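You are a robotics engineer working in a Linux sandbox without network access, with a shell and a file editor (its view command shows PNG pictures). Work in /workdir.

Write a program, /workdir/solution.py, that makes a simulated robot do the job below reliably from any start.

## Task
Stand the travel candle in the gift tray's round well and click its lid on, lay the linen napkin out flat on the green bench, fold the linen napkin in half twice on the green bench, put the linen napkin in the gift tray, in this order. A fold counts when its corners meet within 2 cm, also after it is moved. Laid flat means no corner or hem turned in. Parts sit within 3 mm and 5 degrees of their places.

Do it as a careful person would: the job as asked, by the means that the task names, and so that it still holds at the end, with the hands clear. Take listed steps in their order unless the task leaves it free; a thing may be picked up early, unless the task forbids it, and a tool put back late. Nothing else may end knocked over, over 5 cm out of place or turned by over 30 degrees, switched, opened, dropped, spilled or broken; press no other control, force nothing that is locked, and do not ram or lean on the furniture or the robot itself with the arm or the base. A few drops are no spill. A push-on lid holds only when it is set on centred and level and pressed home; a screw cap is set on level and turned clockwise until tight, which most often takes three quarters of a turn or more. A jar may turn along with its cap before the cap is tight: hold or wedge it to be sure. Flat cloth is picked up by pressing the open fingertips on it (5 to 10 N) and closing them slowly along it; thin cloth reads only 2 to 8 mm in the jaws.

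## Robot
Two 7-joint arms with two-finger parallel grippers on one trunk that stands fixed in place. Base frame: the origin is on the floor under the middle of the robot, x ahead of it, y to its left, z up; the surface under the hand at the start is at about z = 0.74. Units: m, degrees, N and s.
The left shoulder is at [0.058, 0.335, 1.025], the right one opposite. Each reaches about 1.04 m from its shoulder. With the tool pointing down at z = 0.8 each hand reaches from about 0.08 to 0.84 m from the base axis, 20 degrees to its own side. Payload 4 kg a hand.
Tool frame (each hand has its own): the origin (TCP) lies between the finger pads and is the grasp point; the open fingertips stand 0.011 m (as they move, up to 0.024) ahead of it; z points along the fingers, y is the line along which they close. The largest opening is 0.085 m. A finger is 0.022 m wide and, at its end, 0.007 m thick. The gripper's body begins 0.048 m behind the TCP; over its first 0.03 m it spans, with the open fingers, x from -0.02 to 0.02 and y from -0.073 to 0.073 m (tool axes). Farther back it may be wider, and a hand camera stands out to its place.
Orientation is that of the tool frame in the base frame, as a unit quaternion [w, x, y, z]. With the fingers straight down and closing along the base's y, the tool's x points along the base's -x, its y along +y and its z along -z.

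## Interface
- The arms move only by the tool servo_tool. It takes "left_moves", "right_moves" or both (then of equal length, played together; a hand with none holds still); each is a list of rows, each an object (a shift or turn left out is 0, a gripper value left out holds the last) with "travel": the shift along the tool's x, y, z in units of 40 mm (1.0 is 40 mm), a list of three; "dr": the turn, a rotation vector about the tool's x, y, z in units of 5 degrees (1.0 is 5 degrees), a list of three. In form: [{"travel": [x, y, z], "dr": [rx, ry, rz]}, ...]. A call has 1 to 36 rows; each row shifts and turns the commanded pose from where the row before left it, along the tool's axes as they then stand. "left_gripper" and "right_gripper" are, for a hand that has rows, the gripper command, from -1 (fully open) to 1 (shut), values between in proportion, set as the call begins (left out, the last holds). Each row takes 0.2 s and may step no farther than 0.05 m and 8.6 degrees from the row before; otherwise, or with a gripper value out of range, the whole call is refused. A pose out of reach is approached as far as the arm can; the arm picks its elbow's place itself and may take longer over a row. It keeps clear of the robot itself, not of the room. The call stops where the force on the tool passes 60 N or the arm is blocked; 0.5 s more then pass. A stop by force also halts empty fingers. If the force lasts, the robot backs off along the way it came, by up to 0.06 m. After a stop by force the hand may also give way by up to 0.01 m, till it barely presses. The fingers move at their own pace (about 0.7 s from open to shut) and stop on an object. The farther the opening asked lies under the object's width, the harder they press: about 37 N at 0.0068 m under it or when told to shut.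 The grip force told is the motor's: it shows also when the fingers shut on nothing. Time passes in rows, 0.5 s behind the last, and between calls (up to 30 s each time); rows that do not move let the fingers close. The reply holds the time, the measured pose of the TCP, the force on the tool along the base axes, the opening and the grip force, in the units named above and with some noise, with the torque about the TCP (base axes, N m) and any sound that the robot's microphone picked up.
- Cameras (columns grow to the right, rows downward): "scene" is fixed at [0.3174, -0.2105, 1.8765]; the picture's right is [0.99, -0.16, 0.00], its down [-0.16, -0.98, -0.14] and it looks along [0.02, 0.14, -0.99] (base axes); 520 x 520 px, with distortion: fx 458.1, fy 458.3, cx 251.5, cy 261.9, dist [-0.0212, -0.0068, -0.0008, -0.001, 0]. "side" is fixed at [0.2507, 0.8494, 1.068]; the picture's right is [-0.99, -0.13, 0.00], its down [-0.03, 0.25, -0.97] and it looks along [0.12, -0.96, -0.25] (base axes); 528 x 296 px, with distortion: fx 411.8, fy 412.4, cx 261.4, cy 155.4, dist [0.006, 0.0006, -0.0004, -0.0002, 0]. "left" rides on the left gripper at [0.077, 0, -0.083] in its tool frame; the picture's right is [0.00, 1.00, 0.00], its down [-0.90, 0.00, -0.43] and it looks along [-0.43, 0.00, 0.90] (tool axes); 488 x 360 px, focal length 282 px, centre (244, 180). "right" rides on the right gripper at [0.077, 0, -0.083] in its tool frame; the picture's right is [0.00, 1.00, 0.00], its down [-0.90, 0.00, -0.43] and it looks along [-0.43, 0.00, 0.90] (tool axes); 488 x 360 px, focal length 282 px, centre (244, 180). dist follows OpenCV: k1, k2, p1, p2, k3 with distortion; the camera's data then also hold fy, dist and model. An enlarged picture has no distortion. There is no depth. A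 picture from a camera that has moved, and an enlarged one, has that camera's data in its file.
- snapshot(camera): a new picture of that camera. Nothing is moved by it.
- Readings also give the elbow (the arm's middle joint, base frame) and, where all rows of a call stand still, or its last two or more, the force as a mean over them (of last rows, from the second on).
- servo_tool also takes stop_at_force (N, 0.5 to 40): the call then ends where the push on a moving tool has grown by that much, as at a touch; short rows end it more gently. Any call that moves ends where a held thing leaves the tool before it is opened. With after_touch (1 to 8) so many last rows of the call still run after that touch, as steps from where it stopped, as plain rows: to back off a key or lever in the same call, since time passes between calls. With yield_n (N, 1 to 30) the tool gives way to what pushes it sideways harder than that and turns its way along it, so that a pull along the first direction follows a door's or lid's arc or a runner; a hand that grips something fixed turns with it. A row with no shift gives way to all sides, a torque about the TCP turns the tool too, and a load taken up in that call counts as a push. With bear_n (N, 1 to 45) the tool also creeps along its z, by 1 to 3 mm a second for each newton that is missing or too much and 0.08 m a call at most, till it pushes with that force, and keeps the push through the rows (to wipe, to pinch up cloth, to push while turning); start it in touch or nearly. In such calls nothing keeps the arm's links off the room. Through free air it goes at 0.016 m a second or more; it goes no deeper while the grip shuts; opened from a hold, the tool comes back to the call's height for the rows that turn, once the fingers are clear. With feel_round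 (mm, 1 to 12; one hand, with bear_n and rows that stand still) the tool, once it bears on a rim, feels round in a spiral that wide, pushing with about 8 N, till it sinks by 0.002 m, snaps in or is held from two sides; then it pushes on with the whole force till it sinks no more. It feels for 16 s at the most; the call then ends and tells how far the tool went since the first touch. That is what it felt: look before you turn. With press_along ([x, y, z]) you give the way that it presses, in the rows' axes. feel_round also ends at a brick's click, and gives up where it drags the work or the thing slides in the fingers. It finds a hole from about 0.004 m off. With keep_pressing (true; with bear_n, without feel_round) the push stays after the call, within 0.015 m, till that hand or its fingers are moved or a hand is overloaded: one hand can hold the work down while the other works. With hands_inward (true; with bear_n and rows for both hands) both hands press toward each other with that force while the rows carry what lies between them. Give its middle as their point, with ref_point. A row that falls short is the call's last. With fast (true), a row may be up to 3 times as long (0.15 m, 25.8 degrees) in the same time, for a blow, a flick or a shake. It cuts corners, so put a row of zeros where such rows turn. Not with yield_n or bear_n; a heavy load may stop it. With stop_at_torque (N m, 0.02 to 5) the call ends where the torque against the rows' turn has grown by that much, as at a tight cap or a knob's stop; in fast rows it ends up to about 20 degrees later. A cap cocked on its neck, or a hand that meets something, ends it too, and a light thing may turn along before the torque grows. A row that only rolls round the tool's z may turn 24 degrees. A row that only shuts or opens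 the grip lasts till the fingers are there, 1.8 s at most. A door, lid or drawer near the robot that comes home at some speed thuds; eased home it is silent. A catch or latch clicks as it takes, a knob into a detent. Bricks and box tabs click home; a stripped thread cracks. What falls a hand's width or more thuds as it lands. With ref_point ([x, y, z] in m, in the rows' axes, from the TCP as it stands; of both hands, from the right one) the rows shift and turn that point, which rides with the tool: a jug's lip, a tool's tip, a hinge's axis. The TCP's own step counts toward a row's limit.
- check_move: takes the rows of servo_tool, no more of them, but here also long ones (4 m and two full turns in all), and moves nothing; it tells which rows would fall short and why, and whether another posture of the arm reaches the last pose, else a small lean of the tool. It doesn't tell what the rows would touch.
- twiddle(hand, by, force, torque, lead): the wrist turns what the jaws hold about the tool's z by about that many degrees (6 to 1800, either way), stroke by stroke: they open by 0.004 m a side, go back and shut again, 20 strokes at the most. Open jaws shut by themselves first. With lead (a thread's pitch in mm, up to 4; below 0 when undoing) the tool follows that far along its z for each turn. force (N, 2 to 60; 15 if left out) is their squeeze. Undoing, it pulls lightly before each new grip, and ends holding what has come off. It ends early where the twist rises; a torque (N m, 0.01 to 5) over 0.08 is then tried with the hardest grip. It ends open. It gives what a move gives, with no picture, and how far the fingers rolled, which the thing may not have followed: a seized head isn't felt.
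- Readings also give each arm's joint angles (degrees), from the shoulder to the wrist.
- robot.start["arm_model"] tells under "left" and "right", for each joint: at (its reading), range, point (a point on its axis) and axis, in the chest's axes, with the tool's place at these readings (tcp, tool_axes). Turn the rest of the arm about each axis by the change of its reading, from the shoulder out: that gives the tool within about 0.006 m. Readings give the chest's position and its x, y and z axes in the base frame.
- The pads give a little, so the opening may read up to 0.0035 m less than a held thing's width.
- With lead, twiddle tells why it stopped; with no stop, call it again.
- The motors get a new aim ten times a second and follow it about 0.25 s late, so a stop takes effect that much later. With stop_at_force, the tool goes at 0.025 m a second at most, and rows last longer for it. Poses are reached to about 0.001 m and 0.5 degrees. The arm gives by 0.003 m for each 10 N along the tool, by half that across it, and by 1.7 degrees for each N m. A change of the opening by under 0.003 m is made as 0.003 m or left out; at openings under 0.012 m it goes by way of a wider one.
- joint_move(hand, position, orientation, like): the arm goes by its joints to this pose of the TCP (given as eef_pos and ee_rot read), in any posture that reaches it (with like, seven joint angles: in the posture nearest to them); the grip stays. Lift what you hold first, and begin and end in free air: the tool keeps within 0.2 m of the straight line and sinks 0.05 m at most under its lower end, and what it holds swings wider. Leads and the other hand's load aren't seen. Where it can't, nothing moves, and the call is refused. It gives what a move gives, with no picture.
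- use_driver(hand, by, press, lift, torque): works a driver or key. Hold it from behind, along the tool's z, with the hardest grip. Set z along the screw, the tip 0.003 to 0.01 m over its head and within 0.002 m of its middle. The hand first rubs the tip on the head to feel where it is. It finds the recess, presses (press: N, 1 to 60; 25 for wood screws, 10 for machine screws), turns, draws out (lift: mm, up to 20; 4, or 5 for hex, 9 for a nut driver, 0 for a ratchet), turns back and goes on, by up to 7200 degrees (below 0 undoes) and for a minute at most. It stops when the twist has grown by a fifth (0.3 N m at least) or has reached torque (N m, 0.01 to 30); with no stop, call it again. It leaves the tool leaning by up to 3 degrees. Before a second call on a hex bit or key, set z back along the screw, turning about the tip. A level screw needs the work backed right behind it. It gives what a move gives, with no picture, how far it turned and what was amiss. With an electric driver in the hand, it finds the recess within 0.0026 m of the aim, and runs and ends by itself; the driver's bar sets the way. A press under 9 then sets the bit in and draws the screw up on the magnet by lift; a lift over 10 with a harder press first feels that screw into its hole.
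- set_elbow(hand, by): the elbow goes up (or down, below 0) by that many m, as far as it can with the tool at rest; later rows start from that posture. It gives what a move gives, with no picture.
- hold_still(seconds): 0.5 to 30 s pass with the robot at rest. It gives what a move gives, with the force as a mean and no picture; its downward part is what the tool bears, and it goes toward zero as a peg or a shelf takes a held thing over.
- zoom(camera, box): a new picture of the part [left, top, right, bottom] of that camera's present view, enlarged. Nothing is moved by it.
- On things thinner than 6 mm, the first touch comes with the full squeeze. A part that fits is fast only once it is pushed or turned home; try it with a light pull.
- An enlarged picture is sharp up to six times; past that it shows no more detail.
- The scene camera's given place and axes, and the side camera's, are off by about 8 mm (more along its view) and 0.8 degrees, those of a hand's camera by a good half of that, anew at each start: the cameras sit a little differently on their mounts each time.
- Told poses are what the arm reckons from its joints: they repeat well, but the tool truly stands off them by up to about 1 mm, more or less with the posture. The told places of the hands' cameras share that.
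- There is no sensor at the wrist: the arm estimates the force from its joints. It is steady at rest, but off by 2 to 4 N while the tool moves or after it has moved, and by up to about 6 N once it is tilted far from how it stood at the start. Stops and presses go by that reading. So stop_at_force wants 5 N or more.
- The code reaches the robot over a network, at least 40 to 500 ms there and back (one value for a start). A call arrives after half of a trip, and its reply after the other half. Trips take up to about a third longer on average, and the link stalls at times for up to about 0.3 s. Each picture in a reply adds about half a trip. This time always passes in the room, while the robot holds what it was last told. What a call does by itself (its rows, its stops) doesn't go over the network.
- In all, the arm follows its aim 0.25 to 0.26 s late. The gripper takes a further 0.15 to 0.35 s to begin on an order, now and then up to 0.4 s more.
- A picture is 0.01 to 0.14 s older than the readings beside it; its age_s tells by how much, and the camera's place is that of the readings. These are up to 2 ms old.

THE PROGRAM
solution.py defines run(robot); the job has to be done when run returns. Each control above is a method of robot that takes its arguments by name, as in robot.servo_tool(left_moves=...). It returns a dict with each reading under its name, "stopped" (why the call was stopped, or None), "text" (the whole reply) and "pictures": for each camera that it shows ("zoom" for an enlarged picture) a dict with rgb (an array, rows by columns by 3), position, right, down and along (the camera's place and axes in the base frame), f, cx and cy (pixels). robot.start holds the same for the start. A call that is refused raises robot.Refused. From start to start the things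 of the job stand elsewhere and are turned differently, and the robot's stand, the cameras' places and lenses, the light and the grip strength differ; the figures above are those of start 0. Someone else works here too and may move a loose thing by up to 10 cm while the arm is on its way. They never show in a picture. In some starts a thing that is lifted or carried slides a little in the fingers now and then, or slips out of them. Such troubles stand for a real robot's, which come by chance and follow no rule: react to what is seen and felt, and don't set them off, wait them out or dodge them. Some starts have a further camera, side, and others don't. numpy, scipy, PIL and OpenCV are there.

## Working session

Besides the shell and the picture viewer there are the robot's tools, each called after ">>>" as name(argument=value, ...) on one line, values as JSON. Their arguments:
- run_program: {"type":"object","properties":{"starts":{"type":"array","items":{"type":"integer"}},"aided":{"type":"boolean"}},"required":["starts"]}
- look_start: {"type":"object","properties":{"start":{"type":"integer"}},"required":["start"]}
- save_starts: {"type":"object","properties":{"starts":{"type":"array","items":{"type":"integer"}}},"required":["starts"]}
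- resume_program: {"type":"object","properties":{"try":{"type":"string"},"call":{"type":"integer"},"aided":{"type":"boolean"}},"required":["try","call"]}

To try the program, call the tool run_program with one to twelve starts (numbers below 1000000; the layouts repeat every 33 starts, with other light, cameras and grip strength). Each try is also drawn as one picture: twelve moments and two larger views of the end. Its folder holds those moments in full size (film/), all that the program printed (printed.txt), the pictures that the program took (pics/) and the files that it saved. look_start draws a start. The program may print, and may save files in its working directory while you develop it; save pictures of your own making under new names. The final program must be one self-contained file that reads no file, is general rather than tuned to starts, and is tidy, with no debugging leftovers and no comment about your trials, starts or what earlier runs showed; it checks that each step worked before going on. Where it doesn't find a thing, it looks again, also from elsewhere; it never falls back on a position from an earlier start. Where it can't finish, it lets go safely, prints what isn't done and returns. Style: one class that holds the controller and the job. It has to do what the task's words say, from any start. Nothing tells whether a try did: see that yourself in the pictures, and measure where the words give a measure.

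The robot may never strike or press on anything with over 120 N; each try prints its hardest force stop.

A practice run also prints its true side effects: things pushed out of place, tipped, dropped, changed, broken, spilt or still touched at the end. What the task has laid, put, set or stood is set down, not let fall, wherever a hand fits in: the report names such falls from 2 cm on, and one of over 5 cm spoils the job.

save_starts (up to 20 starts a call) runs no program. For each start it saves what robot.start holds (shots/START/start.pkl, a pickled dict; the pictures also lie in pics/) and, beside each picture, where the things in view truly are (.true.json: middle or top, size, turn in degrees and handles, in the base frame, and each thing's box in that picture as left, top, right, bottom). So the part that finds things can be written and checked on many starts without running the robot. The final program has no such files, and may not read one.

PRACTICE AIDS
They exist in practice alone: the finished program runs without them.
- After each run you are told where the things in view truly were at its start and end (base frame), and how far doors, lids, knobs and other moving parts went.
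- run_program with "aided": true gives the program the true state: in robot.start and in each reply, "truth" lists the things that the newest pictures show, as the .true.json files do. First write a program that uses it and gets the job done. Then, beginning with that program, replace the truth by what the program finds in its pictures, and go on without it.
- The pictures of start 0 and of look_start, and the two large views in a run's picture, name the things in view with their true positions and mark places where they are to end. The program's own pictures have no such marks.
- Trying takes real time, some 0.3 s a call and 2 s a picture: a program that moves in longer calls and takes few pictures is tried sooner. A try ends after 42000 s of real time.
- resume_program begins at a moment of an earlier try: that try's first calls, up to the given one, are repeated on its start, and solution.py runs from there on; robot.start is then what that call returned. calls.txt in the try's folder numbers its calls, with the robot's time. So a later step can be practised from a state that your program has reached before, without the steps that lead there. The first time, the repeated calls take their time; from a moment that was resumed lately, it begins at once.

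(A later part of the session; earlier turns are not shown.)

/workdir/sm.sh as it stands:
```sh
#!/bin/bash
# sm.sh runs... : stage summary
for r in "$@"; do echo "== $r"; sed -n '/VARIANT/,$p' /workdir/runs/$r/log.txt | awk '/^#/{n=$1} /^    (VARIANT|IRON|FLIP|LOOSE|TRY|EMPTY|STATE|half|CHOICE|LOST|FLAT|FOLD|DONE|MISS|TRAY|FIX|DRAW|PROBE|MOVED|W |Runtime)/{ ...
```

>>> run_program(starts=[1,2,7,14,15,19,20,22,25,26,29,31], aided=true)

```text
start 1: the program ran to its end; ended at 1405 s after 633 calls; force stops 0; side effects: none; picture: runs/019_start1/film.png
truly, at the start (base frame, m): travel candle middle [0.522, 0.379, 0.76], turned 34.0 degrees; travel candle lid middle [0.527, 0.218, 0.746], turned 74.0 degrees; linen napkin middle [0.778, 0.262, 0.762], its own corners [[0.669, 0.28, 0.746], [0.752, 0.202, 0.741], [0.735, 0.193, 0.748], [0.864, 0.356, 0.741]], 24% lying open; green bench top [0.794, 0.0, 0.74], turned -90.0 degrees; gift tray top [0.682, -0.335, 0.745], turned -90.0 degrees; gift tray middle [0.649, -0.335, 0.752], turned -90.0 degrees
truly, at the end (base frame, m): travel candle middle [0.539, -0.335, 0.768], turned 32.0 degrees; travel candle lid middle [0.539, -0.335, 0.784], turned 74.0 degrees; linen napkin middle [0.65, -0.024, 0.742], its own corners [[0.763, -0.175, 0.741], [0.521, -0.154, 0.741], [0.484, 0.132, 0.741], [0.781, 0.098, 0.75]], 86% lying open; green bench top [0.794, 0.0, 0.74], turned -90.0 degrees; gift tray top [0.682, -0.335, 0.745], turned -90.0 degrees; gift tray middle [0.649, -0.335, 0.752], turned -90.0 degrees
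  File "solution.py", line 1379, in run
    _run(r)
    ~~~~^^^
  File "solution.py", line 1312, in run
    job.pack_napkin()
    ~~~~~~~~~~~~~~~^^
  File "solution.py", line 1273, in pack_napkin
    napkin = self.spread_napkin(napkin)
  File "solution.py", line 1125, in spread_napkin
    raise RuntimeError('the napkin does not come to lie flat')
RuntimeError: the napkin does not come to lie flat

start 2: the program ran to its end; ended at 1345 s after 580 calls; force stops 0; side effects: none; picture: runs/019_start2/film.png
truly, at the start (base frame, m): travel candle middle [0.353, 0.21, 0.76], turned 171.0 degrees; travel candle lid middle [0.355, 0.299, 0.746], turned 153.0 degrees; linen napkin middle [0.499, 0.081, 0.761], its own corners [[0.392, 0.116, 0.741], [0.439, 0.006, 0.741], [0.476, -0.009, 0.757], [0.62, 0.16, 0.741]], 26% lying open; green bench top [0.544, -0.15, 0.74], turned -90.0 degrees; gift tray top [0.432, -0.485, 0.745], turned -90.0 degrees; gift tray middle [0.399, -0.485, 0.752], turned -90.0 degrees
truly, at the end (base frame, m): travel candle middle [0.287, -0.487, 0.768], turned 87.0 degrees; travel candle lid middle [0.287, -0.487, 0.784], turned 154.0 degrees; linen napkin middle [0.342, 0.018, 0.746], its own corners [[0.273, -0.069, 0.741], [0.267, -0.064, 0.742], [0.254, -0.055, 0.741], [0.282, -0.032, 0.742]], 26% lying open; green bench top [0.544, -0.15, 0.74], turned -90.0 degrees; gift tray top [0.431, -0.486, 0.745], turned -90.0 degrees

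start 7: the program ran to its end; ended at 1431 s after 576 calls; force stops 0; side effects: none; picture: runs/019_start7/film.png
truly, at the start (base frame, m): travel candle middle [0.534, 0.303, 0.76], turned -44.0 degrees; travel candle lid middle [0.562, 0.196, 0.746], turned 165.0 degrees; linen napkin middle [0.726, 0.33, 0.759], its own corners [[0.629, 0.375, 0.741], [0.655, 0.278, 0.741], [0.677, 0.245, 0.743], [0.867, 0.348, 0.741]], 25% lying open; green bench top [0.744, 0.05, 0.74], turned -90.0 degrees; gift tray top [0.632, -0.285, 0.745], turned -90.0 degrees; gift tray middle [0.599, -0.285, 0.752], turned -90.0 degrees
truly, at the end (base frame, m): travel candle middle [0.489, -0.284, 0.768], turned -44.0 degrees; travel candle lid middle [0.489, -0.284, 0.784], turned 166.0 degrees; linen napkin middle [0.622, 0.032, 0.741], its own corners [[0.454, -0.132, 0.741], [0.46, 0.196, 0.744], [0.784, 0.2, 0.741], [0.786, -0.132, 0.75]], 98% lying open; green bench top [0.744, 0.05, 0.74], turned -90.0 degrees; gift tray top [0.632, -0.285, 0.745], turned -90.0 degrees; gift tray middle [0.599, -0.285, 0.752], turned -90.0 degrees
  File "solution.py", line 1379, in run
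    _run(r)
    ~~~~^^^
  File "solution.py", line 1312, in run
    job.pack_napkin()
    ~~~~~~~~~~~~~~~^^
  File "solution.py", line 1273, in pack_napkin
    napkin = self.spread_napkin(napkin)
  File "solution.py", line 1125, in spread_napkin
    raise RuntimeError('the napkin does not come to lie flat')
RuntimeError: the napkin does not come to lie flat

start 14: the program ran to its end; ended at 1440 s after 585 calls; force stops 0; side effects: none; picture: runs/019_start14/film.png
truly, at the start (base frame, m): travel candle middle [0.587, 0.342, 0.76], turned 126.0 degrees; travel candle lid middle [0.499, 0.113, 0.746], turned 3.0 degrees; linen napkin middle [0.715, 0.258, 0.761], its own corners [[0.608, 0.264, 0.741], [0.689, 0.188, 0.741], [0.697, 0.175, 0.765], [0.797, 0.393, 0.741]], 26% lying open; green bench top [0.744, -0.05, 0.74], turned -90.0 degrees; gift tray top [0.632, -0.385, 0.745], turned -90.0 degrees; gift tray middle [0.599, -0.385, 0.752], turned -90.0 degrees
truly, at the end (base frame, m): travel candle middle [0.487, -0.384, 0.768], turned 80.0 degrees; travel candle lid middle [0.487, -0.384, 0.784], turned -46.0 degrees; linen napkin middle [0.609, -0.001, 0.741], its own corners [[0.772, -0.165, 0.741], [0.442, -0.165, 0.741], [0.444, 0.165, 0.741], [0.774, 0.157, 0.742]], 98% lying open; green bench top [0.744, -0.05, 0.74], turned -90.0 degrees; gift tray top [0.631, -0.384, 0.745], turned -90.0 degrees; gift tray middle [0.598, -0.384, 0.752], turned -90.0 degrees
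  File "solution.py", line 1379, in run
    _run(r)
    ~~~~^^^
  File "solution.py", line 1312, in run
    job.pack_napkin()
    ~~~~~~~~~~~~~~~^^
  File "solution.py", line 1273, in pack_napkin
    napkin = self.spread_napkin(napkin)
  File "solution.py", line 1125, in spread_napkin
    raise RuntimeError('the napkin does not come to lie flat')
RuntimeError: the napkin does not come to lie flat

start 15: the program ran to its end; ended at 1442 s after 625 calls; force stops 0; side effects: none; picture: runs/019_start15/film.png
truly, at the start (base frame, m): travel candle middle [0.354, 0.172, 0.76], turned -53.0 degrees; travel candle lid middle [0.352, -0.125, 0.746], turned 34.0 degrees; linen napkin middle [0.523, 0.15, 0.762], its own corners [[0.418, 0.174, 0.762], [0.484, 0.075, 0.741], [0.527, 0.095, 0.802], [0.578, 0.267, 0.746]], 22% lying open; green bench top [0.594, -0.2, 0.74], turned -90.0 degrees; gift tray top [0.482, -0.535, 0.745], turned -90.0 degrees; gift tray middle [0.449, -0.535, 0.752], turned -90.0 degrees
truly, at the end (base frame, m): travel candle middle [0.335, -0.537, 0.768], turned -104.0 degrees; travel candle lid middle [0.335, -0.537, 0.784], turned -16.0 degrees; linen napkin middle [0.671, -0.015, 0.748], its own corners [[0.617, 0.031, 0.741], [0.615, 0.166, 0.741], [0.52, -0.037, 0.741], [0.764, -0.183, 0.746]], 49% lying open; green bench top [0.594, -0.2, 0.74], turned -90.0 degrees; gift tray top [0.48, -0.536, 0.745], turned -90.0 degrees
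  File "solution.py", line 1379, in run
    _run(r)
    ~~~~^^^
  File "solution.py", line 1312, in run
    job.pack_napkin()
    ~~~~~~~~~~~~~~~^^
  File "solution.py", line 1273, in pack_napkin
    napkin = self.spread_napkin(napkin)
  File "solution.py", line 1125, in spread_napkin
    raise RuntimeError('the napkin does not come to lie flat')
RuntimeError: the napkin does not come to lie flat

start 19: the program ran to its end; ended at 1404 s after 636 calls; force stops 0; side effects: none; picture: runs/019_start19/film.png
truly, at the start (base frame, m): travel candle middle [0.488, -0.024, 0.76], turned 49.0 degrees; travel candle lid middle [0.428, 0.208, 0.746], turned 19.0 degrees; linen napkin middle [0.657, 0.157, 0.766], its own corners [[0.552, 0.185, 0.741], [0.63, 0.091, 0.741], [0.631, 0.096, 0.78], [0.747, 0.278, 0.741]], 27% lying open; green bench top [0.694, -0.1, 0.74], turned -90.0 degrees; gift tray top [0.582, -0.435, 0.745], turned -90.0 degrees; gift tray middle [0.549, -0.435, 0.752], turned -90.0 degrees
truly, at the end (base frame, m): travel candle middle [0.439, -0.434, 0.768], turned -2.0 degrees; travel candle lid middle [0.439, -0.434, 0.784], turned -31.0 degrees; linen napkin middle [0.633, -0.004, 0.742], its own corners [[0.459, -0.164, 0.744], [0.478, 0.166, 0.748], [0.809, 0.143, 0.744], [0.782, -0.146, 0.756]], 96% lying open; green bench top [0.694, -0.1, 0.74], turned -90.0 degrees; gift tray top [0.582, -0.435, 0.745], turned -90.0 degrees; gift tray middle [0.549, -0.435, 0.752], turned -90.0 degrees
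  File "solution.py", line 1379, in run
    _run(r)
    ~~~~^^^
  File "solution.py", line 1312, in run
    job.pack_napkin()
    ~~~~~~~~~~~~~~~^^
  File "solution.py", line 1273, in pack_napkin
    napkin = self.spread_napkin(napkin)
  File "solution.py", line 1125, in spread_napkin
    raise RuntimeError('the napkin does not come to lie flat')
RuntimeError: the napkin does not come to lie flat

start 20: the program ran to its end; ended at 1660 s after 639 calls; force stops 0; side effects: none; picture: runs/019_start20/film.png
truly, at the start (base frame, m): travel candle middle [0.395, 0.057, 0.76], turned 95.0 degrees; travel candle lid middle [0.473, 0.259, 0.746], turned 0.0 degrees; linen napkin middle [0.552, 0.188, 0.76], its own corners [[0.438, 0.191, 0.741], [0.528, 0.128, 0.741], [0.561, 0.106, 0.769], [0.612, 0.335, 0.741]], 28% lying open; green bench top [0.594, -0.15, 0.74], turned -90.0 degrees; gift tray top [0.482, -0.485, 0.745], turned -90.0 degrees; gift tray middle [0.449, -0.485, 0.752], turned -90.0 degrees
truly, at the end (base frame, m): travel candle middle [0.34, -0.483, 0.768], turned 49.0 degrees; travel candle lid middle [0.34, -0.483, 0.784], turned -76.0 degrees; linen napkin middle [0.475, -0.48, 0.75], its own corners [[0.405, -0.399, 0.749], [0.4, -0.397, 0.749], [0.376, -0.438, 0.746], [0.405, -0.391, 0.748]], 26% lying open; green bench top [0.594, -0.15, 0.74], turned -90.0 degrees; gift tray top [0.483, -0.484, 0.745], turned -90.0 degrees; gift tray middle [0.45, -0.484, 0.752], turned -90.0 degrees

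start 22: the program ran to its end; ended at 1366 s after 631 calls; force stops 0; side effects: none; picture: runs/019_start22/film.png
truly, at the start (base frame, m): travel candle middle [0.457, 0.263, 0.76], turned -142.0 degrees; travel candle lid middle [0.452, 0.182, 0.746], turned -170.0 degrees; linen napkin middle [0.622, 0.34, 0.762], its own corners [[0.515, 0.38, 0.748], [0.596, 0.271, 0.741], [0.602, 0.273, 0.756], [0.704, 0.453, 0.748]], 22% lying open; green bench top [0.694, 0.0, 0.74], turned -90.0 degrees; gift tray top [0.582, -0.335, 0.745], turned -90.0 degrees; gift tray middle [0.549, -0.335, 0.752], turned -90.0 degrees
truly, at the end (base frame, m): travel candle middle [0.439, -0.335, 0.768], turned -156.0 degrees; travel candle lid middle [0.439, -0.335, 0.784], turned 141.0 degrees; linen napkin middle [0.499, 0.029, 0.746], its own corners [[0.427, -0.045, 0.742], [0.419, -0.041, 0.748], [0.407, -0.032, 0.745], [0.407, -0.038, 0.741]], 25% lying open; green bench top [0.694, 0.0, 0.74], turned -90.0 degrees; gift tray top [0.582, -0.335, 0.745], turned -90.0 degrees; gift tray middle [0.549, -0.335, 0.752], turned -90.0 degrees

start 25: the program ran to its end; ended at 1454 s after 590 calls; force stops 0; side effects: none; picture: runs/019_start25/film.png
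truly, at the start (base frame, m): travel candle middle [0.329, 0.355, 0.76], turned 85.0 degrees; travel candle lid middle [0.326, 0.218, 0.746], turned -61.0 degrees; linen napkin middle [0.578, 0.175, 0.763], its own corners [[0.479, 0.157, 0.745], [0.554, 0.103, 0.741], [0.561, 0.086, 0.75], [0.714, 0.243, 0.741]], 22% lying open; green bench top [0.594, -0.1, 0.74], turned -90.0 degrees; gift tray top [0.482, -0.435, 0.745], turned -90.0 degrees; gift tray middle [0.449, -0.435, 0.752], turned -90.0 degrees
truly, at the end (base frame, m): travel candle middle [0.339, -0.435, 0.768], turned 85.0 degrees; travel candle lid middle [0.339, -0.435, 0.784], turned -111.0 degrees; linen napkin middle [0.48, -0.051, 0.744], its own corners [[0.639, -0.167, 0.741], [0.636, 0.078, 0.752], [0.351, 0.117, 0.741], [0.376, -0.182, 0.741]], 77% lying open; green bench top [0.594, -0.1, 0.74], turned -90.0 degrees; gift tray top [0.482, -0.435, 0.745], turned -90.0 degrees; gift tray middle [0.449, -0.435, 0.752], turned -90.0 degrees
  File "solution.py", line 1379, in run
    _run(r)
    ~~~~^^^
  File "solution.py", line 1312, in run
    job.pack_napkin()
    ~~~~~~~~~~~~~~~^^
  File "solution.py", line 1273, in pack_napkin
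    napkin = self.spread_napkin(napkin)
  File "solution.py", line 1125, in spread_napkin
    raise RuntimeError('the napkin does not come to lie flat')
RuntimeError: the napkin does not come to lie flat

start 26: the program ran to its end; ended at 1420 s after 608 calls; force stops 0; side effects: none; picture: runs/019_start26/film.png
truly, at the start (base frame, m): travel candle middle [0.435, 0.435, 0.76], turned 94.0 degrees; travel candle lid middle [0.494, 0.289, 0.746], turned 117.0 degrees; linen napkin middle [0.56, 0.493, 0.761], its own corners [[0.478, 0.55, 0.746], [0.485, 0.442, 0.741], [0.562, 0.402, 0.818], [0.675, 0.57, 0.741]], 23% lying open; green bench top [0.644, 0.15, 0.74], turned -90.0 degrees; gift tray top [0.532, -0.185, 0.745], turned -90.0 degrees; gift tray middle [0.499, -0.185, 0.752], turned -90.0 degrees
truly, at the end (base frame, m): travel candle middle [0.389, -0.184, 0.768], turned 94.0 degrees; travel candle lid middle [0.389, -0.184, 0.784], turned 120.0 degrees; linen napkin middle [0.517, 0.152, 0.742], its own corners [[0.375, 0.0, 0.769], [0.67, -0.012, 0.741], [0.677, 0.314, 0.743], [0.395, 0.295, 0.755]], 87% lying open; green bench top [0.644, 0.15, 0.74], turned -90.0 degrees; gift tray top [0.532, -0.185, 0.745], turned -90.0 degrees; gift tray middle [0.499, -0.185, 0.752], turned -90.0 degrees
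  File "solution.py", line 1379, in run
    _run(r)
    ~~~~^^^
  File "solution.py", line 1312, in run
    job.pack_napkin()
    ~~~~~~~~~~~~~~~^^
  File "solution.py", line 1273, in pack_napkin
    napkin = self.spread_napkin(napkin)
  File "solution.py", line 1125, in spread_napkin
    raise RuntimeError('the napkin does not come to lie flat')
RuntimeError: the napkin does not come to lie flat

start 29: the program ran to its end; ended at 1432 s after 572 calls; force stops 0; side effects: none; picture: runs/019_start29/film.png
truly, at the start (base frame, m): travel candle middle [0.44, 0.118, 0.76], turned 126.0 degrees; travel candle lid middle [0.449, 0.245, 0.746], turned -76.0 degrees; linen napkin middle [0.609, 0.112, 0.763], its own corners [[0.495, 0.126, 0.741], [0.582, 0.044, 0.741], [0.594, 0.055, 0.741], [0.726, 0.222, 0.741]], 24% lying open; green bench top [0.644, -0.15, 0.74], turned -90.0 degrees; gift tray top [0.532, -0.485, 0.745], turned -90.0 degrees; gift tray middle [0.499, -0.485, 0.752], turned -90.0 degrees
truly, at the end (base frame, m): travel candle middle [0.389, -0.485, 0.768], turned 76.0 degrees; travel candle lid middle [0.389, -0.485, 0.784], turned -81.0 degrees; linen napkin middle [0.501, -0.003, 0.743], its own corners [[0.667, -0.172, 0.741], [0.335, -0.156, 0.741], [0.35, 0.166, 0.741], [0.621, 0.158, 0.741]], 88% lying open; green bench top [0.644, -0.15, 0.74], turned -90.0 degrees; gift tray top [0.532, -0.485, 0.745], turned -90.0 degrees
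  File "solution.py", line 1379, in run
    _run(r)
    ~~~~^^^
  File "solution.py", line 1312, in run
    job.pack_napkin()
    ~~~~~~~~~~~~~~~^^
  File "solution.py", line 1273, in pack_napkin
    napkin = self.spread_napkin(napkin)
  File "solution.py", line 1125, in spread_napkin
    raise RuntimeError('the napkin does not come to lie flat')
RuntimeError: the napkin does not come to lie flat

start 31: the program ran to its end; ended at 1435 s after 626 calls; force stops 0; side effects: none; picture: runs/019_start31/film.png
truly, at the start (base frame, m): travel candle middle [0.329, 0.199, 0.76], turned -57.0 degrees; travel candle lid middle [0.352, 0.021, 0.746], turned -162.0 degrees; linen napkin middle [0.508, 0.269, 0.76], its own corners [[0.393, 0.287, 0.751], [0.475, 0.204, 0.741], [0.493, 0.17, 0.749], [0.563, 0.378, 0.741]], 26% lying open; green bench top [0.544, -0.05, 0.74], turned -90.0 degrees; gift tray top [0.432, -0.385, 0.745], turned -90.0 degrees; gift tray middle [0.399, -0.385, 0.752], turned -90.0 degrees
truly, at the end (base frame, m): travel candle middle [0.286, -0.387, 0.768], turned -107.0 degrees; travel candle lid middle [0.286, -0.387, 0.784], turned 155.0 degrees; linen napkin middle [0.672, -0.006, 0.754], its own corners [[0.562, -0.049, 0.753], [0.754, 0.026, 0.755], [0.551, 0.03, 0.752], [0.768, -0.003, 0.765]], 23% lying open; green bench top [0.544, -0.05, 0.74], turned -90.0 degrees; gift tray top [0.43, -0.386, 0.745], turned -90.0 degrees
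  File "solution.py", line 1379, in run
    _run(r)
    ~~~~^^^
  File "solution.py", line 1312, in run
    job.pack_napkin()
    ~~~~~~~~~~~~~~~^^
  File "solution.py", line 1273, in pack_napkin
    napkin = self.spread_napkin(napkin)
  File "solution.py", line 1125, in spread_napkin
    raise RuntimeError('the napkin does not come to lie flat')
RuntimeError: the napkin does not come to lie flat
```

```bash
cd /workdir && cat > sm2.sh <<'EOF'
#!/bin/bash
for r in "$@"; do ./sm.sh $r | sed -e 's/ a0\.[0-9]*//; s/IRON [a-z]* /I/g; s/W [0-9./ ]* W /W /; s/half /H/g; s/LOOSE [0-9] FOLDS/L&/; s/LLOOSE/L/; s/ FOLDS / F/' | cut -c1-${C:-135}; done
EOF
chmod +x sm2.sh; ./sm2.sh 019_start1 019_start2 019_start7 019_start14 019_start15 019_start19
```

```text
== 019_start1
VARIANT .458
 #112 [169,219] h61 .24 top60 [114,109,20]  C (np.int64(0),F) W 2.7/5 7.1/3 H.1523 
 #131 [285,325] h74 .64 top29 C (np.int64(-1),T) W 2.4/6 2.0/8 H.1385 
 #153 [318,337] h26 .89 top20 DRAW 1 
 #165 [338,341] h29 .99 top7 I.0293 
 #176 [339,340] h29 .99 top7 C (np.int64(1),F) W 2.4/8 2.7/5 H.1605 
 #199 [315,341] h12 .9 top23 DRAW -1 
 #211 [339,340] h15 .98 top18 I.015 I.0152 I.0106 I.0092 
 #235 [337,340] h22 .96 top16 C (np.int64(1),F) W 2.4/5 2.0/9 H.1507 
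 #257 [331,333] h16 .92 top17 DRAW -1 
 #269 [337,339] h23 .94 top17 C (np.int64(-1),F) W 4.1/6 2.4/8 H.148 
 #293 [335,339] h22 .94 top19 C (np.int64(1),T) W 4.4/4 2.0/8 H.1379 
 #316 [329,336] h23 .92 top18 DRAW -1 
 #328 [337,339] h23 .97 top17 I.017 I.0089 I.0232 I.0114 
 #352 [338,339] h15 .99 top16 C (np.int64(1),F) W 3.2/8 4.4/3 H.1702 
 #375 [338,341] h18 .98 top16 DRAW -1 
 #387 [340,342] h16 .99 top13 I.0155 
 #398 [340,341] h14 .99 top13 C (np.int64(1),F) W 2.4/3 2.7/6 H.1502 
 #421 [333,339] h17 .96 top17 DRAW -1 
 #433 [338,340] h17 .99 top9 I.0167 
 #444 [338,339] h16 .99 top9 C (np.int64(1),T) W 2.4/9 2.4/4 H.1331 
 #467 [325,339] h35 .9 top28 C (np.int64(-1),T) W 2.4/5 2.4/7 H.1576 
 #490 [339,340] h16 .98 top17 DRAW 1 
 #502 [340,341] h9 1.0 top8 FLAT W 2.4/8 2.0/25 
 #520 [174,342] h8 .52 top9 [9,6] L 1 F1 W 3.6/5 3.2/25 
 #542 [171,185] h17 .27 top24 [22,20,19,4,5,4]  W 2.4/7 
 #561 [170,318] h82 .41 top39 [21,41] C (np.int64(0),F) W 2.7/11 11.2/25 H.1425 
 #581 [227,347] h98 .49 top41 [60] C (np.int64(1),F) W 2.7/6 2.7/6 H.1439 
 #607 [332,333] h31 .91 top18 C (np.int64(-1),T) W 2.4/8 3.2/8 H.1282 
 #630 [306,333] h32 .86 top21 
== 019_start2
VARIANT .208
 #150 [155,249] h58 .26 top63 [120,43]  C (np.int64(0),F) W 2.7/4 10.7/27 H.1582 
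 #170 [262,337] h60 .66 top22 C (np.int64(-1),T) W 2.5/6 2.0/9 H.1436 
 #192 [304,338] h24 .85 top22 C (np.int64(1),F) W 2.5/4 2.5/29 H.1413 
 #215 [303,340] h10 .91 top11 DRAW -1 
 #227 [303,340] h6 .91 top8 I.0372 I.0384 I.0384 I.0383 I.0365 I.0378 I.0379 I.0374 
 #267 [302,343] h19 .88 top18 C (np.int64(1),T) W 2.5/6 2.0/30 H.1421 
 #290 [308,339] h26 .88 top21 C (np.int64(-1),T) W 2.5/11 2.5/9 H.1386 
 #313 [306,316] h18 .8 top26 C (np.int64(1),F) W 2.5/12 4.0/6 H.1484 LOST 
 #338 [188,396] h129 .42 top32 [72,127,98] C (np.int64(0),F) W 2.7/12 .0/22 EMPTY 
 #354 [190,397] h134 .41 top29 [74,139,100] C (np.int64(0),T) W 2.7/12 5.5/3 LOST 
 #377 [133,233] h54 .21 top49 [125,63,71,58] C (np.int64(0),F) W 2.7/30 2.7/12 H.1613 
 #401 [262,316] h169 .44 top31 [109] C (np.int64(0),F) W 4.0/7 2.0/28 H.1224 
 #421 [235,294] h63 .49 top32 [134] C (np.int64(-1),T) W 2.0/10 2.7/5 H.0861 
 #443 [273,300] h64 .59 top34 C (np.int64(1),F) W 2.5/11 2.5/12 H.1333 
 #465 [326,338] h55 .88 top24 C (np.int64(-1),T) W 2.5/6 2.0/30 H.1588 
 #488 [327,336] h24 .89 top28 C (np.int64(1),T) W 2.5/11 2.5/7 H.1514 
 #511 [335,338] h16 .96 top12 DRAW -1 
 #523 [339,339] h10 .99 top9 I.009 I.0096 
 #538 [338,339] h8 1.0 top9 FLAT W 2.5/9 5.3/4 
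 #556 [174,338] h7 .51 top10 [2,3] L 1 F1 W 4.0/30 2.7/29 
 #578 [168,185] h21 .26 top29 [8,24,38,16,35,36]  
== 019_start7
VARIANT .408
 #115 [156,244] h56 .25 top64 [100,139,40]  C (np.int64(0),F) W 4.2/6 1.5/21 H.1181 
 #135 [248,310] h18 .62 top31 C (np.int64(1),F) W 4.2/3 2.3/5 H.1282 
 #158 [327,333] h44 .89 top24 C (np.int64(-1),T) W 2.3/5 2.3/8 H.1591 
 #181 [327,339] h40 .9 top25 C (np.int64(1),T) W 9.5/18 3.4/3 H.1415 
 #204 [324,339] h27 .94 top16 DRAW -1 
 #216 [335,339] h30 .97 top16 I.0169 I.0301 I.0191 
 #236 [334,335] h23 .96 top16 C (np.int64(1),F) W 1.9/6 2.7/5 H.1569 
 #259 [326,338] h27 .9 top24 DRAW -1 
 #271 [338,339] h7 1.0 top10 FLAT W 2.3/6 2.3/7 
 #289 [172,338] h7 .51 top10 [1,9] L 1 F1 W 4.2/21 4.9/13 
 #312 [163,171] h12 .24 top28 [4,11,7,12,11,13] L 2 F2 W scoop .0065 
 #340 TRAY [163,168] h13 .24 top37 [2,21,5,19,5,17] True [0.0879,.0869] W 2.7/4 
 #361 [182,416] h119 .41 top22 [145,90,60]  C (np.int64(0),T) W 3.4/3 2.3/4 LOST 
 #384 [161,406] h109 .41 top50 C (np.int64(0),T) W 2.3/4 2.7/21 H.0887 
 #409 [164,367] h100 .34 top39 [144,110] C (np.int64(0),F) W 3.0/6 4.6/21 LOST 
 #432 [156,268] h66 .27 top32 [140,66,66,67] C (np.int64(0),F) W 11.0/21 3.0/7 LOST 
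 #456 [140,364] h82 .32 top38 [149,130,19] C (np.int64(0),F) W 2.7/4 1.9/8 H.2057 
 #482 [209,468] h153 .45 top26 [48] C (np.int64(0),F) W 2.3/6 .0/17 EMPTY 
 #498 [214,454] h150 .49 top25 [43] C (np.int64(-1),F) W 2.7/10 3.4/5 H.129 
 #521 [293,336] h33 .81 top29 C (np.int64(1),T) W 1.9/4 2.3/7 H.154 
 #544 [329,334] h14 .93 top15 DRAW -1 
 #556 [338,340] h12 .97 top11 I.0119 I.0092 I.0111 
 #576 [339,340] h13 .98 top10 
== 019_start14
VARIANT .408
 #101 [152,245] h43 .26 top69 [111,128,28]  C (np.int64(0),F) W 1.6/24 5.7/28 H.1024 
 #121 [268,272] h85 .43 top49 [57] C (np.int64(0),T) W 1.9/16 1.6/38 H.1524 
 #141 [298,347] h74 .76 top31 C (np.int64(-1),T) W 1.9/14 2.4/6 H.1579 
 #163 [335,337] h17 .95 top17 DRAW 1 
 #175 [337,340] h9 1.0 top7 FLAT W 1.9/15 1.9/37 
 #193 [174,342] h10 .5 top17 [6,4] L 1 F1 W 4.1/10 5.9/6 
 #216 [172,177] h12 .26 top24 [15,26,15,12,5,11] L 2 F2 W scoop .0043 
 #244 TRAY [170,175] h18 .26 top34 [9,12,5,5,4,7] False [0.103,.1118] W .0/28 EMPTY 
 #259 TRAY [184,257] h73 .26 top32 [9,13,13,4,5,1] False [0.1203,.119] W 1.9/14 
 #280 [220,398] h121 .54 top33 [141,38]  C (np.int64(1),F) W 1.9/9 1.9/36 H.1466 
 #303 [309,331] h155 .66 top28 C (np.int64(-1),F) W 1.9/14 1.9/11 H.1455 
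 #326 [318,341] h27 .9 top17 C (np.int64(1),F) W 1.9/15 3.5/6 H.1527 
 #348 [326,334] h24 .92 top20 DRAW -1 
 #360 [334,337] h15 .97 top15 I.0154 I.0106 I.0129 
 #380 [334,335] h14 .97 top11 C (np.int64(1),T) W 2.4/12 1.9/38 H.1439 
 #403 [330,336] h11 .97 top14 DRAW -1 
 #415 [336,338] h12 .99 top12 I.0124 
 #426 [337,338] h12 .99 top12 FLAT W 5.7/5 1.9/28 
 #444 [174,336] h25 .48 top30 [4,3] L 0 F1 W 4.1/6 4.3/23 
 #467 [181,205] h41 .29 top33 [3,47,32,46,31,16]  W 1.9/38 
 #486 [164,393] h101 .42 top36 [143,117] C (np.int64(0),T) W 2.4/17 1.9/11 H.0842 
 #506 [302,317] h55 .72 top35 C (np.int64(-1),T) W 1.9/38 1.9/27 H.1523 
 #529 [301,339] h36 .83 top26 C (np.int64(1),T) W 2.4/10 1.9/35 H.1583 
 #552 [325,336] h24 .94 top15 DRAW -1 
 #564 [338,339] h15 .98 top10 I.0093 I.0087 I.0146 
 #584 [337,338] h13 .98 top10 
== 019_start15
VARIANT .258
 #103 [155,201] h44 .22 top65 [121,140,77]  C (np.int64(0),F) W 12.5/20 5.3/5 H.1221 
 #123 [257,293] h91 .48 top41 [136] C (np.int64(-1),T) W 4.1/5 2.4/7 H.1124 
 #146 [309,310] h50 .74 top39 C (np.int64(1),F) W 2.4/7 2.4/8 H.1345 
 #169 [333,341] h31 .92 top31 C (np.int64(-1),T) W 2.4/4 2.4/3 H.1621 
 #192 [337,340] h20 .97 top19 DRAW 1 
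 #204 [339,341] h9 1.0 top7 FLAT W 2.4/3 3.6/5 
 #222 [174,340] h7 .51 top9 [3,1] L 1 F1 W 3.6/21 4.8/21 
 #244 [176,185] h27 .26 top27 [37,47,40,11,4,7]  W 2.4/20 
 #263 [140,315] h31 .35 top40 [25,25] C (np.int64(0),F) W 5.5/13 2.4/4 H.1381 
 #283 [162,320] h54 .33 top45 [21,142,124] C (np.int64(0),F) W 4.1/21 4.8/5 H.1277 
 #303 [218,335] h82 .51 top31 [11,139] C (np.int64(1),F) W 3.6/3 3.1/6 H.1705 
 #326 [223,369] h45 .59 top21 C (np.int64(-1),T) W 1.9/20 2.9/3 LOST 
 #349 [229,355] h136 .52 top40 [133,139] C (np.int64(1),F) W 2.4/21 3.6/7 H.157 
 #372 [302,333] h67 .77 top35 C (np.int64(-1),T) W 2.4/4 2.9/9 H.1521 
 #394 [335,338] h18 .98 top14 DRAW 1 
 #406 [337,338] h17 .99 top9 I.0119 I.0169 
 #421 [338,338] h17 .99 top9 C (np.int64(1),F) W 3.6/3 4.1/5 H.1638 
 #444 [337,342] h7 1.0 top6 FLAT W 2.4/7 3.1/6 
 #462 [173,339] h21 .49 top29 [2,1] L 0 F1 W 3.6/21 4.3/13 
 #485 [170,170] h7 .26 top22 [4,8,18,7,17,10] L 2 F2 W scoop .0041 
 #513 TRAY [167,167] h8 .25 top24 [2,3,8,2,8,7] True [0.092,.087] W 5.5/4 
 #534 [189,422] h96 .48 top34 [66]  C (np.int64(1),F) W 2.9/5 2.4/5 H.1608 
 #557 [327,339] h145 .75 top23 C (np.int64(-1),F) W 7.2/8 2.4/21 H.1438 
 #580 [298,329] h33 .78 top29 C (np.int64(1),T) W 3.1/6 3.6/5 LOST 
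 #604 [255,290] h134 .44 top46 [93,120] C (np.int64(0),F) W 2.9/4 7.7/14 H.1473 
 #624 [287,288] h136 .49 top37 [135,118] 
== 019_start19
VARIANT .358
 #81 [174,239] h58 .27 top76 [122,125,39]  C (np.int64(0),F) W 2.0/36 1.7/8 H.1566 
 #101 [264,285] h60 .53 top43 [91] C (np.int64(-1),T) W 2.0/36 8.5/34 H.1164 
 #123 [285,294] h36 .67 top31 C (np.int64(1),T) W 2.4/12 2.0/33 H.1321 
 #145 [291,338] h19 .84 top21 DRAW -1 
 #157 [288,339] h18 .84 top12 I.0596 I.0554 I.0532 I.0532 I.053 I.0516 I.0524 I.0527 
 #197 [306,336] h32 .86 top17 C (np.int64(1),F) W 2.4/7 2.0/13 H.1582 
 #220 [338,341] h10 .99 top11 DRAW -1 
 #232 [339,340] h9 .99 top7 FLAT W 2.0/36 2.0/36 
 #250 [174,340] h9 .5 top9 [7,3] L 1 F1 W 3.7/36 8.2/36 
 #273 [170,190] h27 .25 top30 [6,7,45,3,40,38]  W 2.7/7 
 #292 [182,277] h49 .41 top48 [99,10] C (np.int64(0),T) W 1.7/36 2.0/14 H.0916 
 #311 [192,298] h48 .42 top45 [121,71] C (np.int64(0),F) W 2.4/7 5.1/6 H.1351 
 #331 [304,318] h62 .76 top21 C (np.int64(1),F) W 2.4/7 2.0/11 H.1568 
 #354 [333,337] h40 .89 top21 C (np.int64(-1),T) W 2.4/4 2.4/10 H.1564 
 #377 [334,339] h34 .97 top17 DRAW 1 
 #389 [339,339] h33 .98 top12 I.0335 I.0102 
 #404 [338,338] h30 .99 top13 C (np.int64(-1),T) W 2.0/36 2.4/10 H.1594 
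 #427 [332,340] h30 .96 top17 DRAW 1 
 #439 [338,339] h22 .99 top10 I.022 
 #450 [339,340] h8 1.0 top10 FLAT W 2.0/13 2.0/36 
 #468 [176,340] h10 .51 top14 [4,1] L 1 F1 W 2.7/36 3.1/13 
 #490 [180,186] h23 .27 top18 [28,24,28,19,17,6]  W 3.1/11 
 #509 [165,267] h76 .3 top49 [21,20,25] C (np.int64(0),F) W 2.4/12 2.4/6 H.1483 
 #532 [123,331] h67 .26 top43 [99,63,37] C (np.int64(0),F) W 4.1/10 2.0/36 H.1207 
 #552 [200,316] h72 .41 top38 [40,137] C (np.int64(0),F) W 1.7/36 2.4/8 H.146 
 #572 [293,333] h71 .75 top35 C (np.int64(-1),T) W 2.0/13 2.0/15 H.1566 
 #595 [336,342] h34 .97 top14 DRAW 1 
 #607 [340,341] h27 .98 top14 I.0269 I.0103 I.0094 I.016 I.0093 
 #635 [336,342] h34 .96 top20 
```

```bash
cd /workdir && ./sm2.sh 019_start20 019_start22 019_start25 019_start26 019_start29 019_start31
```

```text
== 019_start20
VARIANT .258
 #109 [180,263] h72 .28 top64 [110,49]  C (np.int64(0),F) W 2.2/9 3.7/8 H.0977 
 #129 [241,250] h81 .37 top59 [38] C (np.int64(0),F) W .0/18 2.2/6 EMPTY 
 #144 [226,250] h100 .35 top59 [36,145] C (np.int64(0),F) W 3.0/8 11.1/22 H.1119 
 #164 [130,265] h80 .21 top56 [24,87,105,132] C (np.int64(0),F) W 9.6/22 6.3/13 H.1166 
 #184 [125,245] h53 .21 top63 [25,143,84] C (np.int64(0),F) W 6.3/17 6.7/19 H.1052 
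 #204 [181,254] h77 .28 top60 [131,46] C (np.int64(0),F) W 4.1/8 3.3/4 H.1584 
 #224 [276,313] h126 .5 top39 [73] C (np.int64(-1),F) W 3.7/8 3.3/5 H.1284 
 #247 [285,301] h56 .69 top35 C (np.int64(1),F) W 2.2/8 2.2/8 H.1635 
 #270 [335,338] h23 .94 top22 DRAW -1 
 #282 [337,339] h13 1.0 top13 I.0127 
 #293 [337,337] h7 1.0 top11 FLAT W 2.2/4 3.0/4 
 #311 [174,337] h8 .51 top13 [14,7] L 1 F1 W 3.3/23 3.3/23 
 #333 [171,173] h13 .25 top23 [15,8,7,14,14,3] L 2 F2 W scoop .0081 
 #361 TRAY [164,172] h23 .24 top37 [15,4,5,14,14,1] False [0.0846,.089] W 3.0/4 
 #382 [205,391] h122 .48 top39 [63]  C (np.int64(-1),T) W 4.1/6 3.3/23 H.1054 
 #405 [307,313] h62 .73 top21 C (np.int64(1),F) W 3.3/4 3.0/3 H.1442 
 #427 [331,338] h27 .93 top21 C (np.int64(1),F) W 2.2/5 3.3/4 H.1659 
 #449 [336,338] h14 .97 top10 DRAW -1 
 #461 [337,338] h14 .98 top8 I.0088 I.0142 
 #476 [337,338] h15 .98 top8 C (np.int64(1),T) W 4.4/6 2.2/7 H.1537 
 #499 [337,337] h12 .99 top10 DRAW -1 
 #511 [338,338] h9 1.0 top7 FLAT W 2.2/4 2.2/9 
 #529 [174,337] h10 .5 top17 [4,4] L 1 F1 W 3.0/9 4.4/23 
 #552 [171,172] h18 .26 top21 [6,10,12,5,10,6] L 2 F2 W scoop .007 
 #579 [171,173] h16 .25 top20 [5,10,11,5,9,9] L 2 F2 W scoop .0019 
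 #605 [172,177] h18 .26 top22 [6,14,12,11,10,20] L 2 F2 W scoop .0081 
 #633 TRAY [171,191] h35 .26 top33 [5,49,8,48,8,55] False [0.0939,.1083] 
== 019_start22
VARIANT .358
 #95 [161,208] h48 .22 top69 [136,138,16]  C (np.int64(0),F) W 2.0/10 3.1/36 H.1123 
 #115 [256,288] h76 .47 top40 [20] C (np.int64(-1),F) W 2.5/16 2.0/36 H.0878 
 #138 [302,310] h63 .68 top31 C (np.int64(1),F) W 2.0/36 2.5/7 H.1524 
 #161 [339,340] h10 .99 top9 DRAW -1 
 #173 [337,340] h7 .99 top8 FLAT W 2.0/14 2.0/36 
 #191 [174,341] h9 .52 top10 [5,5] L 1 F1 W 3.1/13 3.6/36 
 #214 [181,187] h20 .28 top22 [42,44,24,5,19,23]  W 2.0/7 
 #233 [170,338] h96 .42 top33 [22,36] C (np.int64(0),T) W 2.8/4 2.8/9 H.0774 
 #252 [162,276] h73 .31 top38 [126,23,62,133] C (np.int64(0),T) W 2.5/4 2.0/18 H.0796 
 #272 [200,308] h85 .34 top48 [124] C (np.int64(0),F) W 1.7/36 9.5/35 H.1391 
 #292 [272,332] h20 .77 top24 C (np.int64(-1),T) W 2.5/14 2.0/36 H.1537 
 #314 [333,338] h26 .93 top12 C (np.int64(-1),F) W 2.0/35 2.0/36 H.1552 
 #337 [330,332] h33 .86 top24 C (np.int64(1),T) W 2.0/31 2.0/15 H.1578 
 #360 [332,341] h17 .96 top15 DRAW -1 
 #372 [337,340] h12 1.0 top7 I.0119 
 #383 [338,340] h12 1.0 top7 FLAT W 2.0/36 5.6/4 
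 #401 [175,340] h10 .51 top13 [7,5] L 1 F1 W 2.8/36 3.1/36 
 #423 [174,181] h16 .26 top24 [9,20,14,16,13,29] L 0 F2 W scoop .0031 
 #451 TRAY [173,186] h21 .27 top33 [10,26,21,22,17,5] False [0.0879,.1033] W 3.1/8 
 #472 [173,340] h62 .45 top39 [26,137]  C (np.int64(0),F) W 3.9/9 2.8/5 H.1569 
 #492 [272,322] h101 .61 top37 C (np.int64(-1),T) W 2.5/16 2.0/15 H.136 
 #514 [302,335] h23 .86 top16 DRAW 1 
 #526 [314,335] h26 .86 top16 C (np.int64(1),F) W 2.0/22 2.0/30 H.1325 
 #548 [335,337] h15 .97 top17 DRAW -1 
 #560 [339,339] h13 .98 top20 I.0086 I.0087 I.0135 I.0096 I.0117 
 #588 [337,342] h12 .99 top9 FLAT W 2.5/5 2.0/36 
 #606 [173,340] h9 .51 top12 [4,13] L 1 F1 W 6.7/29 8.4/24 
 #629 [169,178] h29 .25 top31 [11,24,21,15,14,7]  
== 019_start25
VARIANT .258
 #95 [140,257] h77 .22 top65 [93,109,20]  C (np.int64(0),F) W 2.9/29 4.0/11 H.1076 
 #115 [295,324] h49 .71 top39 C (np.int64(-1),T) W 6.4/12 2.0/12 H.1454 
 #138 [331,332] h66 .84 top40 C (np.int64(-1),F) W 2.3/5 2.0/12 H.1536 
 #161 [320,344] h43 .86 top24 C (np.int64(1),F) W 2.0/11 2.3/5 H.1463 
 #183 [331,337] h31 .94 top17 DRAW -1 
 #195 [338,340] h23 .99 top14 I.0232 I.0088 
 #210 [336,338] h17 .99 top12 C (np.int64(-1),F) W 2.3/4 2.3/12 H.1573 
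 #233 [328,340] h26 .94 top13 DRAW 1 
 #245 [337,340] h20 .97 top11 I.02 
 #256 [334,340] h19 .99 top10 C (np.int64(-1),T) W 2.3/8 2.3/10 H.1596 
 #279 [331,341] h31 .93 top29 C (np.int64(1),F) W 2.0/11 2.0/7 H.1628 
 #302 [338,340] h10 1.0 top11 DRAW -1 
 #314 [339,339] h6 1.0 top8 FLAT W 2.0/28 2.3/8 
 #332 [171,341] h7 .52 top10 [2,11] L 1 F1 W 4.0/8 13.7/25 LOST 
 #365 [156,177] h27 .21 top47 [85,54,85,56,33,43] L 0 F2 W scoop .0088 
 #393 TRAY [169,171] h22 .24 top38 [145,123,123,46,39,43] False [0.1037,.1064] W 3.6/4 
 #413 [159,341] h77 .38 top41 [125,55]  C (np.int64(0),F) W 3.6/8 4.0/29 H.1141 
 #437 [123,327] h35 .29 top34 [20,95] C (np.int64(0),F) W .8/1 12.7/28 H.2389 
 #461 [166,325] h52 .42 top30 [50,16] C (np.int64(0),T) W 3.2/4 1.6/6 LOST 
 #485 [185,283] h80 .36 top36 [143,127,64] C (np.int64(0),F) W 4.0/4 3.2/5 H.2026 
 #505 [177,363] h85 .35 top41 [46,134] C (np.int64(0),F) W 3.2/29 1.6/6 H.0986 
 #524 [208,265] h97 .29 top34 [107,30,93] C (np.int64(0),T) W 2.0/10 3.2/6 H.1732 
 #544 [121,371] h67 .24 top38 [67] C (np.int64(0),F) W 2.9/8 2.3/12 H.119 
 #564 [251,306] h64 .58 top31 C (np.int64(-1),T) W 2.3/9 4.0/8 H.1084 
 #587 [308,310] h32 .77 top36 
== 019_start26
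VARIANT .308
 #111 [175,224] h57 .23 top78 [108,116]  C (np.int64(0),F) W 4.7/6 3.7/4 H.0919 
 #131 [287,317] h74 .62 top41 C (np.int64(-1),F) W 2.8/21 2.5/5 H.125 
 #154 [324,329] h38 .86 top32 C (np.int64(1),T) W 2.5/7 2.5/4 H.1533 
 #177 [330,337] h27 .88 top21 C (np.int64(-1),T) W 2.8/4 2.5/6 LOST 
 #201 [166,435] h114 .42 top29 [85] C (np.int64(0),F) W 4.0/3 1.9/4 LOST 
 #225 [220,342] h110 .39 top32 [71] C (np.int64(0),T) W 2.8/21 2.5/3 H.1053 
 #244 [266,297] h81 .54 top40 [139] C (np.int64(-1),F) W 2.5/4 1.9/21 H.1494 
 #267 [338,340] h45 .95 top23 DRAW 1 
 #279 [338,338] h40 .95 top17 I.0112 I.0166 I.0398 
 #298 [336,337] h21 .95 top15 C (np.int64(1),F) W 3.7/7 1.9/6 H.1549 
 #321 [307,340] h16 .88 top22 DRAW -1 
 #333 [337,340] h25 .94 top17 C (np.int64(-1),F) W 2.5/3 1.9/21 LOST 
 #357 [153,393] h82 .37 top35 [133] C (np.int64(0),T) W 8.7/21 7.1/12 H.0953 
 #377 [284,289] h94 .51 top44 C (np.int64(-1),F) W 2.5/2 2.5/8 LOST 
 #399 [216,364] h140 .46 top31 [4,122,120] C (np.int64(-1),T) W 3.1/21 2.5/3 LOST 
 #423 [194,320] h67 .43 top33 [136,125,126] C (np.int64(0),F) W 2.5/7 1.9/21 H.1503 
 #443 [239,329] h46 .56 top34 C (np.int64(-1),T) W 3.1/3 3.7/20 H.1355 
 #465 [302,304] h33 .73 top28 C (np.int64(1),F) W 4.0/6 2.5/21 H.138 
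 #488 [331,333] h38 .88 top23 C (np.int64(-1),T) W 2.8/4 3.1/6 LOST 
 #512 [188,384] h120 .41 top33 [113,64] C (np.int64(0),F) W 3.7/6 1.9/21 H.1348 
 #532 [298,304] h82 .66 top31 C (np.int64(-1),F) W 4.7/5 2.5/21 H.1526 
 #554 [295,337] h15 .84 top18 DRAW 1 
 #566 [304,334] h11 .87 top18 I.0352 I.0394 I.0368 I.0389 I.036 I.0412 I.0367 I.042 
 #606 [315,333] h18 .87 top29 
== 019_start29
VARIANT .306
 #100 [143,255] h58 .24 top68 [120,122,16]  C (np.int64(0),F) W 2.3/6 4.1/6 H.1479 
 #119 [277,281] h120 .49 top38 [38] C (np.int64(-1),F) W 3.2/21 2.3/6 H.123 
 #142 [270,307] h58 .6 top33 C (np.int64(1),T) W 3.2/21 2.9/5 H.0912 
 #164 [227,331] h30 .61 top39 C (np.int64(1),F) W 3.2/7 4.3/5 H.1465 
 #187 [324,339] h38 .92 top15 DRAW -1 
 #199 [335,337] h33 .95 top17 I.0335 I.0241 I.0141 I.0126 I.0133 
 #226 [333,340] h34 .94 top15 C (np.int64(-1),F) W 2.3/3 4.9/20 H.1531 
 #249 [335,336] h60 .87 top21 C (np.int64(1),F) W 2.3/5 2.0/21 H.1637 
 #272 [333,342] h39 .91 top18 C (np.int64(1),F) W 2.0/21 2.3/4 H.1562 
 #295 [339,341] h39 .94 top17 C (np.int64(1),F) W 2.3/7 2.9/3 H.1611 
 #318 [328,343] h42 .9 top18 C (np.int64(1),F) W 3.5/7 4.3/6 H.1559 
 #341 [329,341] h42 .91 top16 C (np.int64(-1),F) W 2.9/8 1.7/21 H.0956 
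 #364 [319,327] h63 .75 top24 C (np.int64(1),T) W 4.9/4 3.5/8 H.1392 
 #386 [325,334] h56 .84 top21 C (np.int64(1),F) W 2.3/3 5.2/21 H.1445 
 #410 [332,335] h42 .92 top18 C (np.int64(1),F) W 3.2/21 2.3/5 H.1387 
 #433 [334,339] h48 .92 top18 C (np.int64(-1),T) W 2.3/3 2.3/7 H.1586 
 #456 [333,339] h45 .86 top22 C (np.int64(1),T) W 8.1/12 4.1/7 H.1471 
 #479 [337,340] h43 .93 top18 C (np.int64(1),F) W 3.5/21 3.2/3 H.1481 
 #502 [339,340] h57 .92 top27 C (np.int64(-1),T) W 2.3/7 2.3/4 H.1583 
 #525 [336,340] h57 .9 top20 C (np.int64(1),T) W 2.9/21 2.3/7 H.1513 
 #548 [338,339] h73 .92 top20 C (np.int64(-1),T) W 2.3/4 2.3/7 H.1606 
 #571 [335,339] h59 .88 top23 
== 019_start31
VARIANT .206
 #101 [174,219] h44 .26 top63 [117,39]  C (np.int64(0),F) W 2.0/36 3.2/12 H.1695 
 #125 [248,328] h132 .45 top37 [96] C (np.int64(0),F) W 2.0/12 3.2/7 H.1499 
 #149 [231,266] h139 .33 top45 [84,150] C (np.int64(0),F) W 2.4/7 2.8/36 H.1363 
 #173 [165,306] h90 .29 top44 [67] C (np.int64(0),F) W 2.0/14 4.0/36 H.1457 
 #192 [214,323] h86 .38 top45 C (np.int64(0),T) W 8.0/25 10.0/33 H.0937 
 #212 [152,283] h51 .26 top52 [91,37] C (np.int64(0),F) W 4.0/11 4.0/14 H.1515 
 #232 [308,327] h153 .62 top34 C (np.int64(-1),F) W 2.0/31 2.0/36 H.132 
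 #255 [308,339] h44 .85 top22 C (np.int64(1),T) W 2.8/10 2.4/12 H.1491 
 #278 [326,337] h36 .9 top22 C (np.int64(-1),T) W 2.0/32 3.2/10 H.1487 
 #301 [325,338] h38 .95 top15 DRAW 1 
 #313 [335,336] h22 .97 top12 I.0218 I.0116 I.0194 
 #333 [335,335] h19 .98 top11 C (np.int64(1),F) W 2.8/7 2.0/13 H.1507 
 #356 [337,337] h15 1.0 top14 DRAW -1 
 #368 [338,339] h9 1.0 top13 FLAT W 2.0/36 2.4/11 
 #386 [173,340] h7 .51 top16 [9,7] L 1 F1 W 3.2/12 2.8/36 
 #409 [175,185] h22 .28 top18 [42,33,31,22,18,5]  W 2.8/10 
 #428 [170,307] h38 .4 top52 [43,34] C (np.int64(0),F) W 7.6/6 2.0/14 H.1417 
 #448 [156,316] h54 .35 top76 [126,149,57] C (np.int64(0),T) W 3.2/14 2.8/6 H.1485 
 #468 [211,348] h37 .6 top33 C (np.int64(-1),T) W 2.0/36 10.4/28 H.1463 
 #490 [300,338] h28 .83 top25 C (np.int64(1),T) W 2.8/5 2.0/14 H.1576 
 #513 [302,338] h31 .83 top28 C (np.int64(-1),T) W 2.0/36 3.2/6 H.1458 
 #536 [314,338] h18 .91 top16 DRAW 1 
 #548 [318,337] h19 .9 top16 I.0156 I.0188 I.0121 I.0115 I.0123 I.014 
 #580 [305,338] h15 .91 top19 C (np.int64(1),F) W 2.0/36 4.0/4 LOST 
 #603 [187,422] h122 .45 top36 [47] C (np.int64(0),T) W 3.6/10 5.6/5 LOST 
 #626 [132,237] h62 .23 top40 [80,34] 
```

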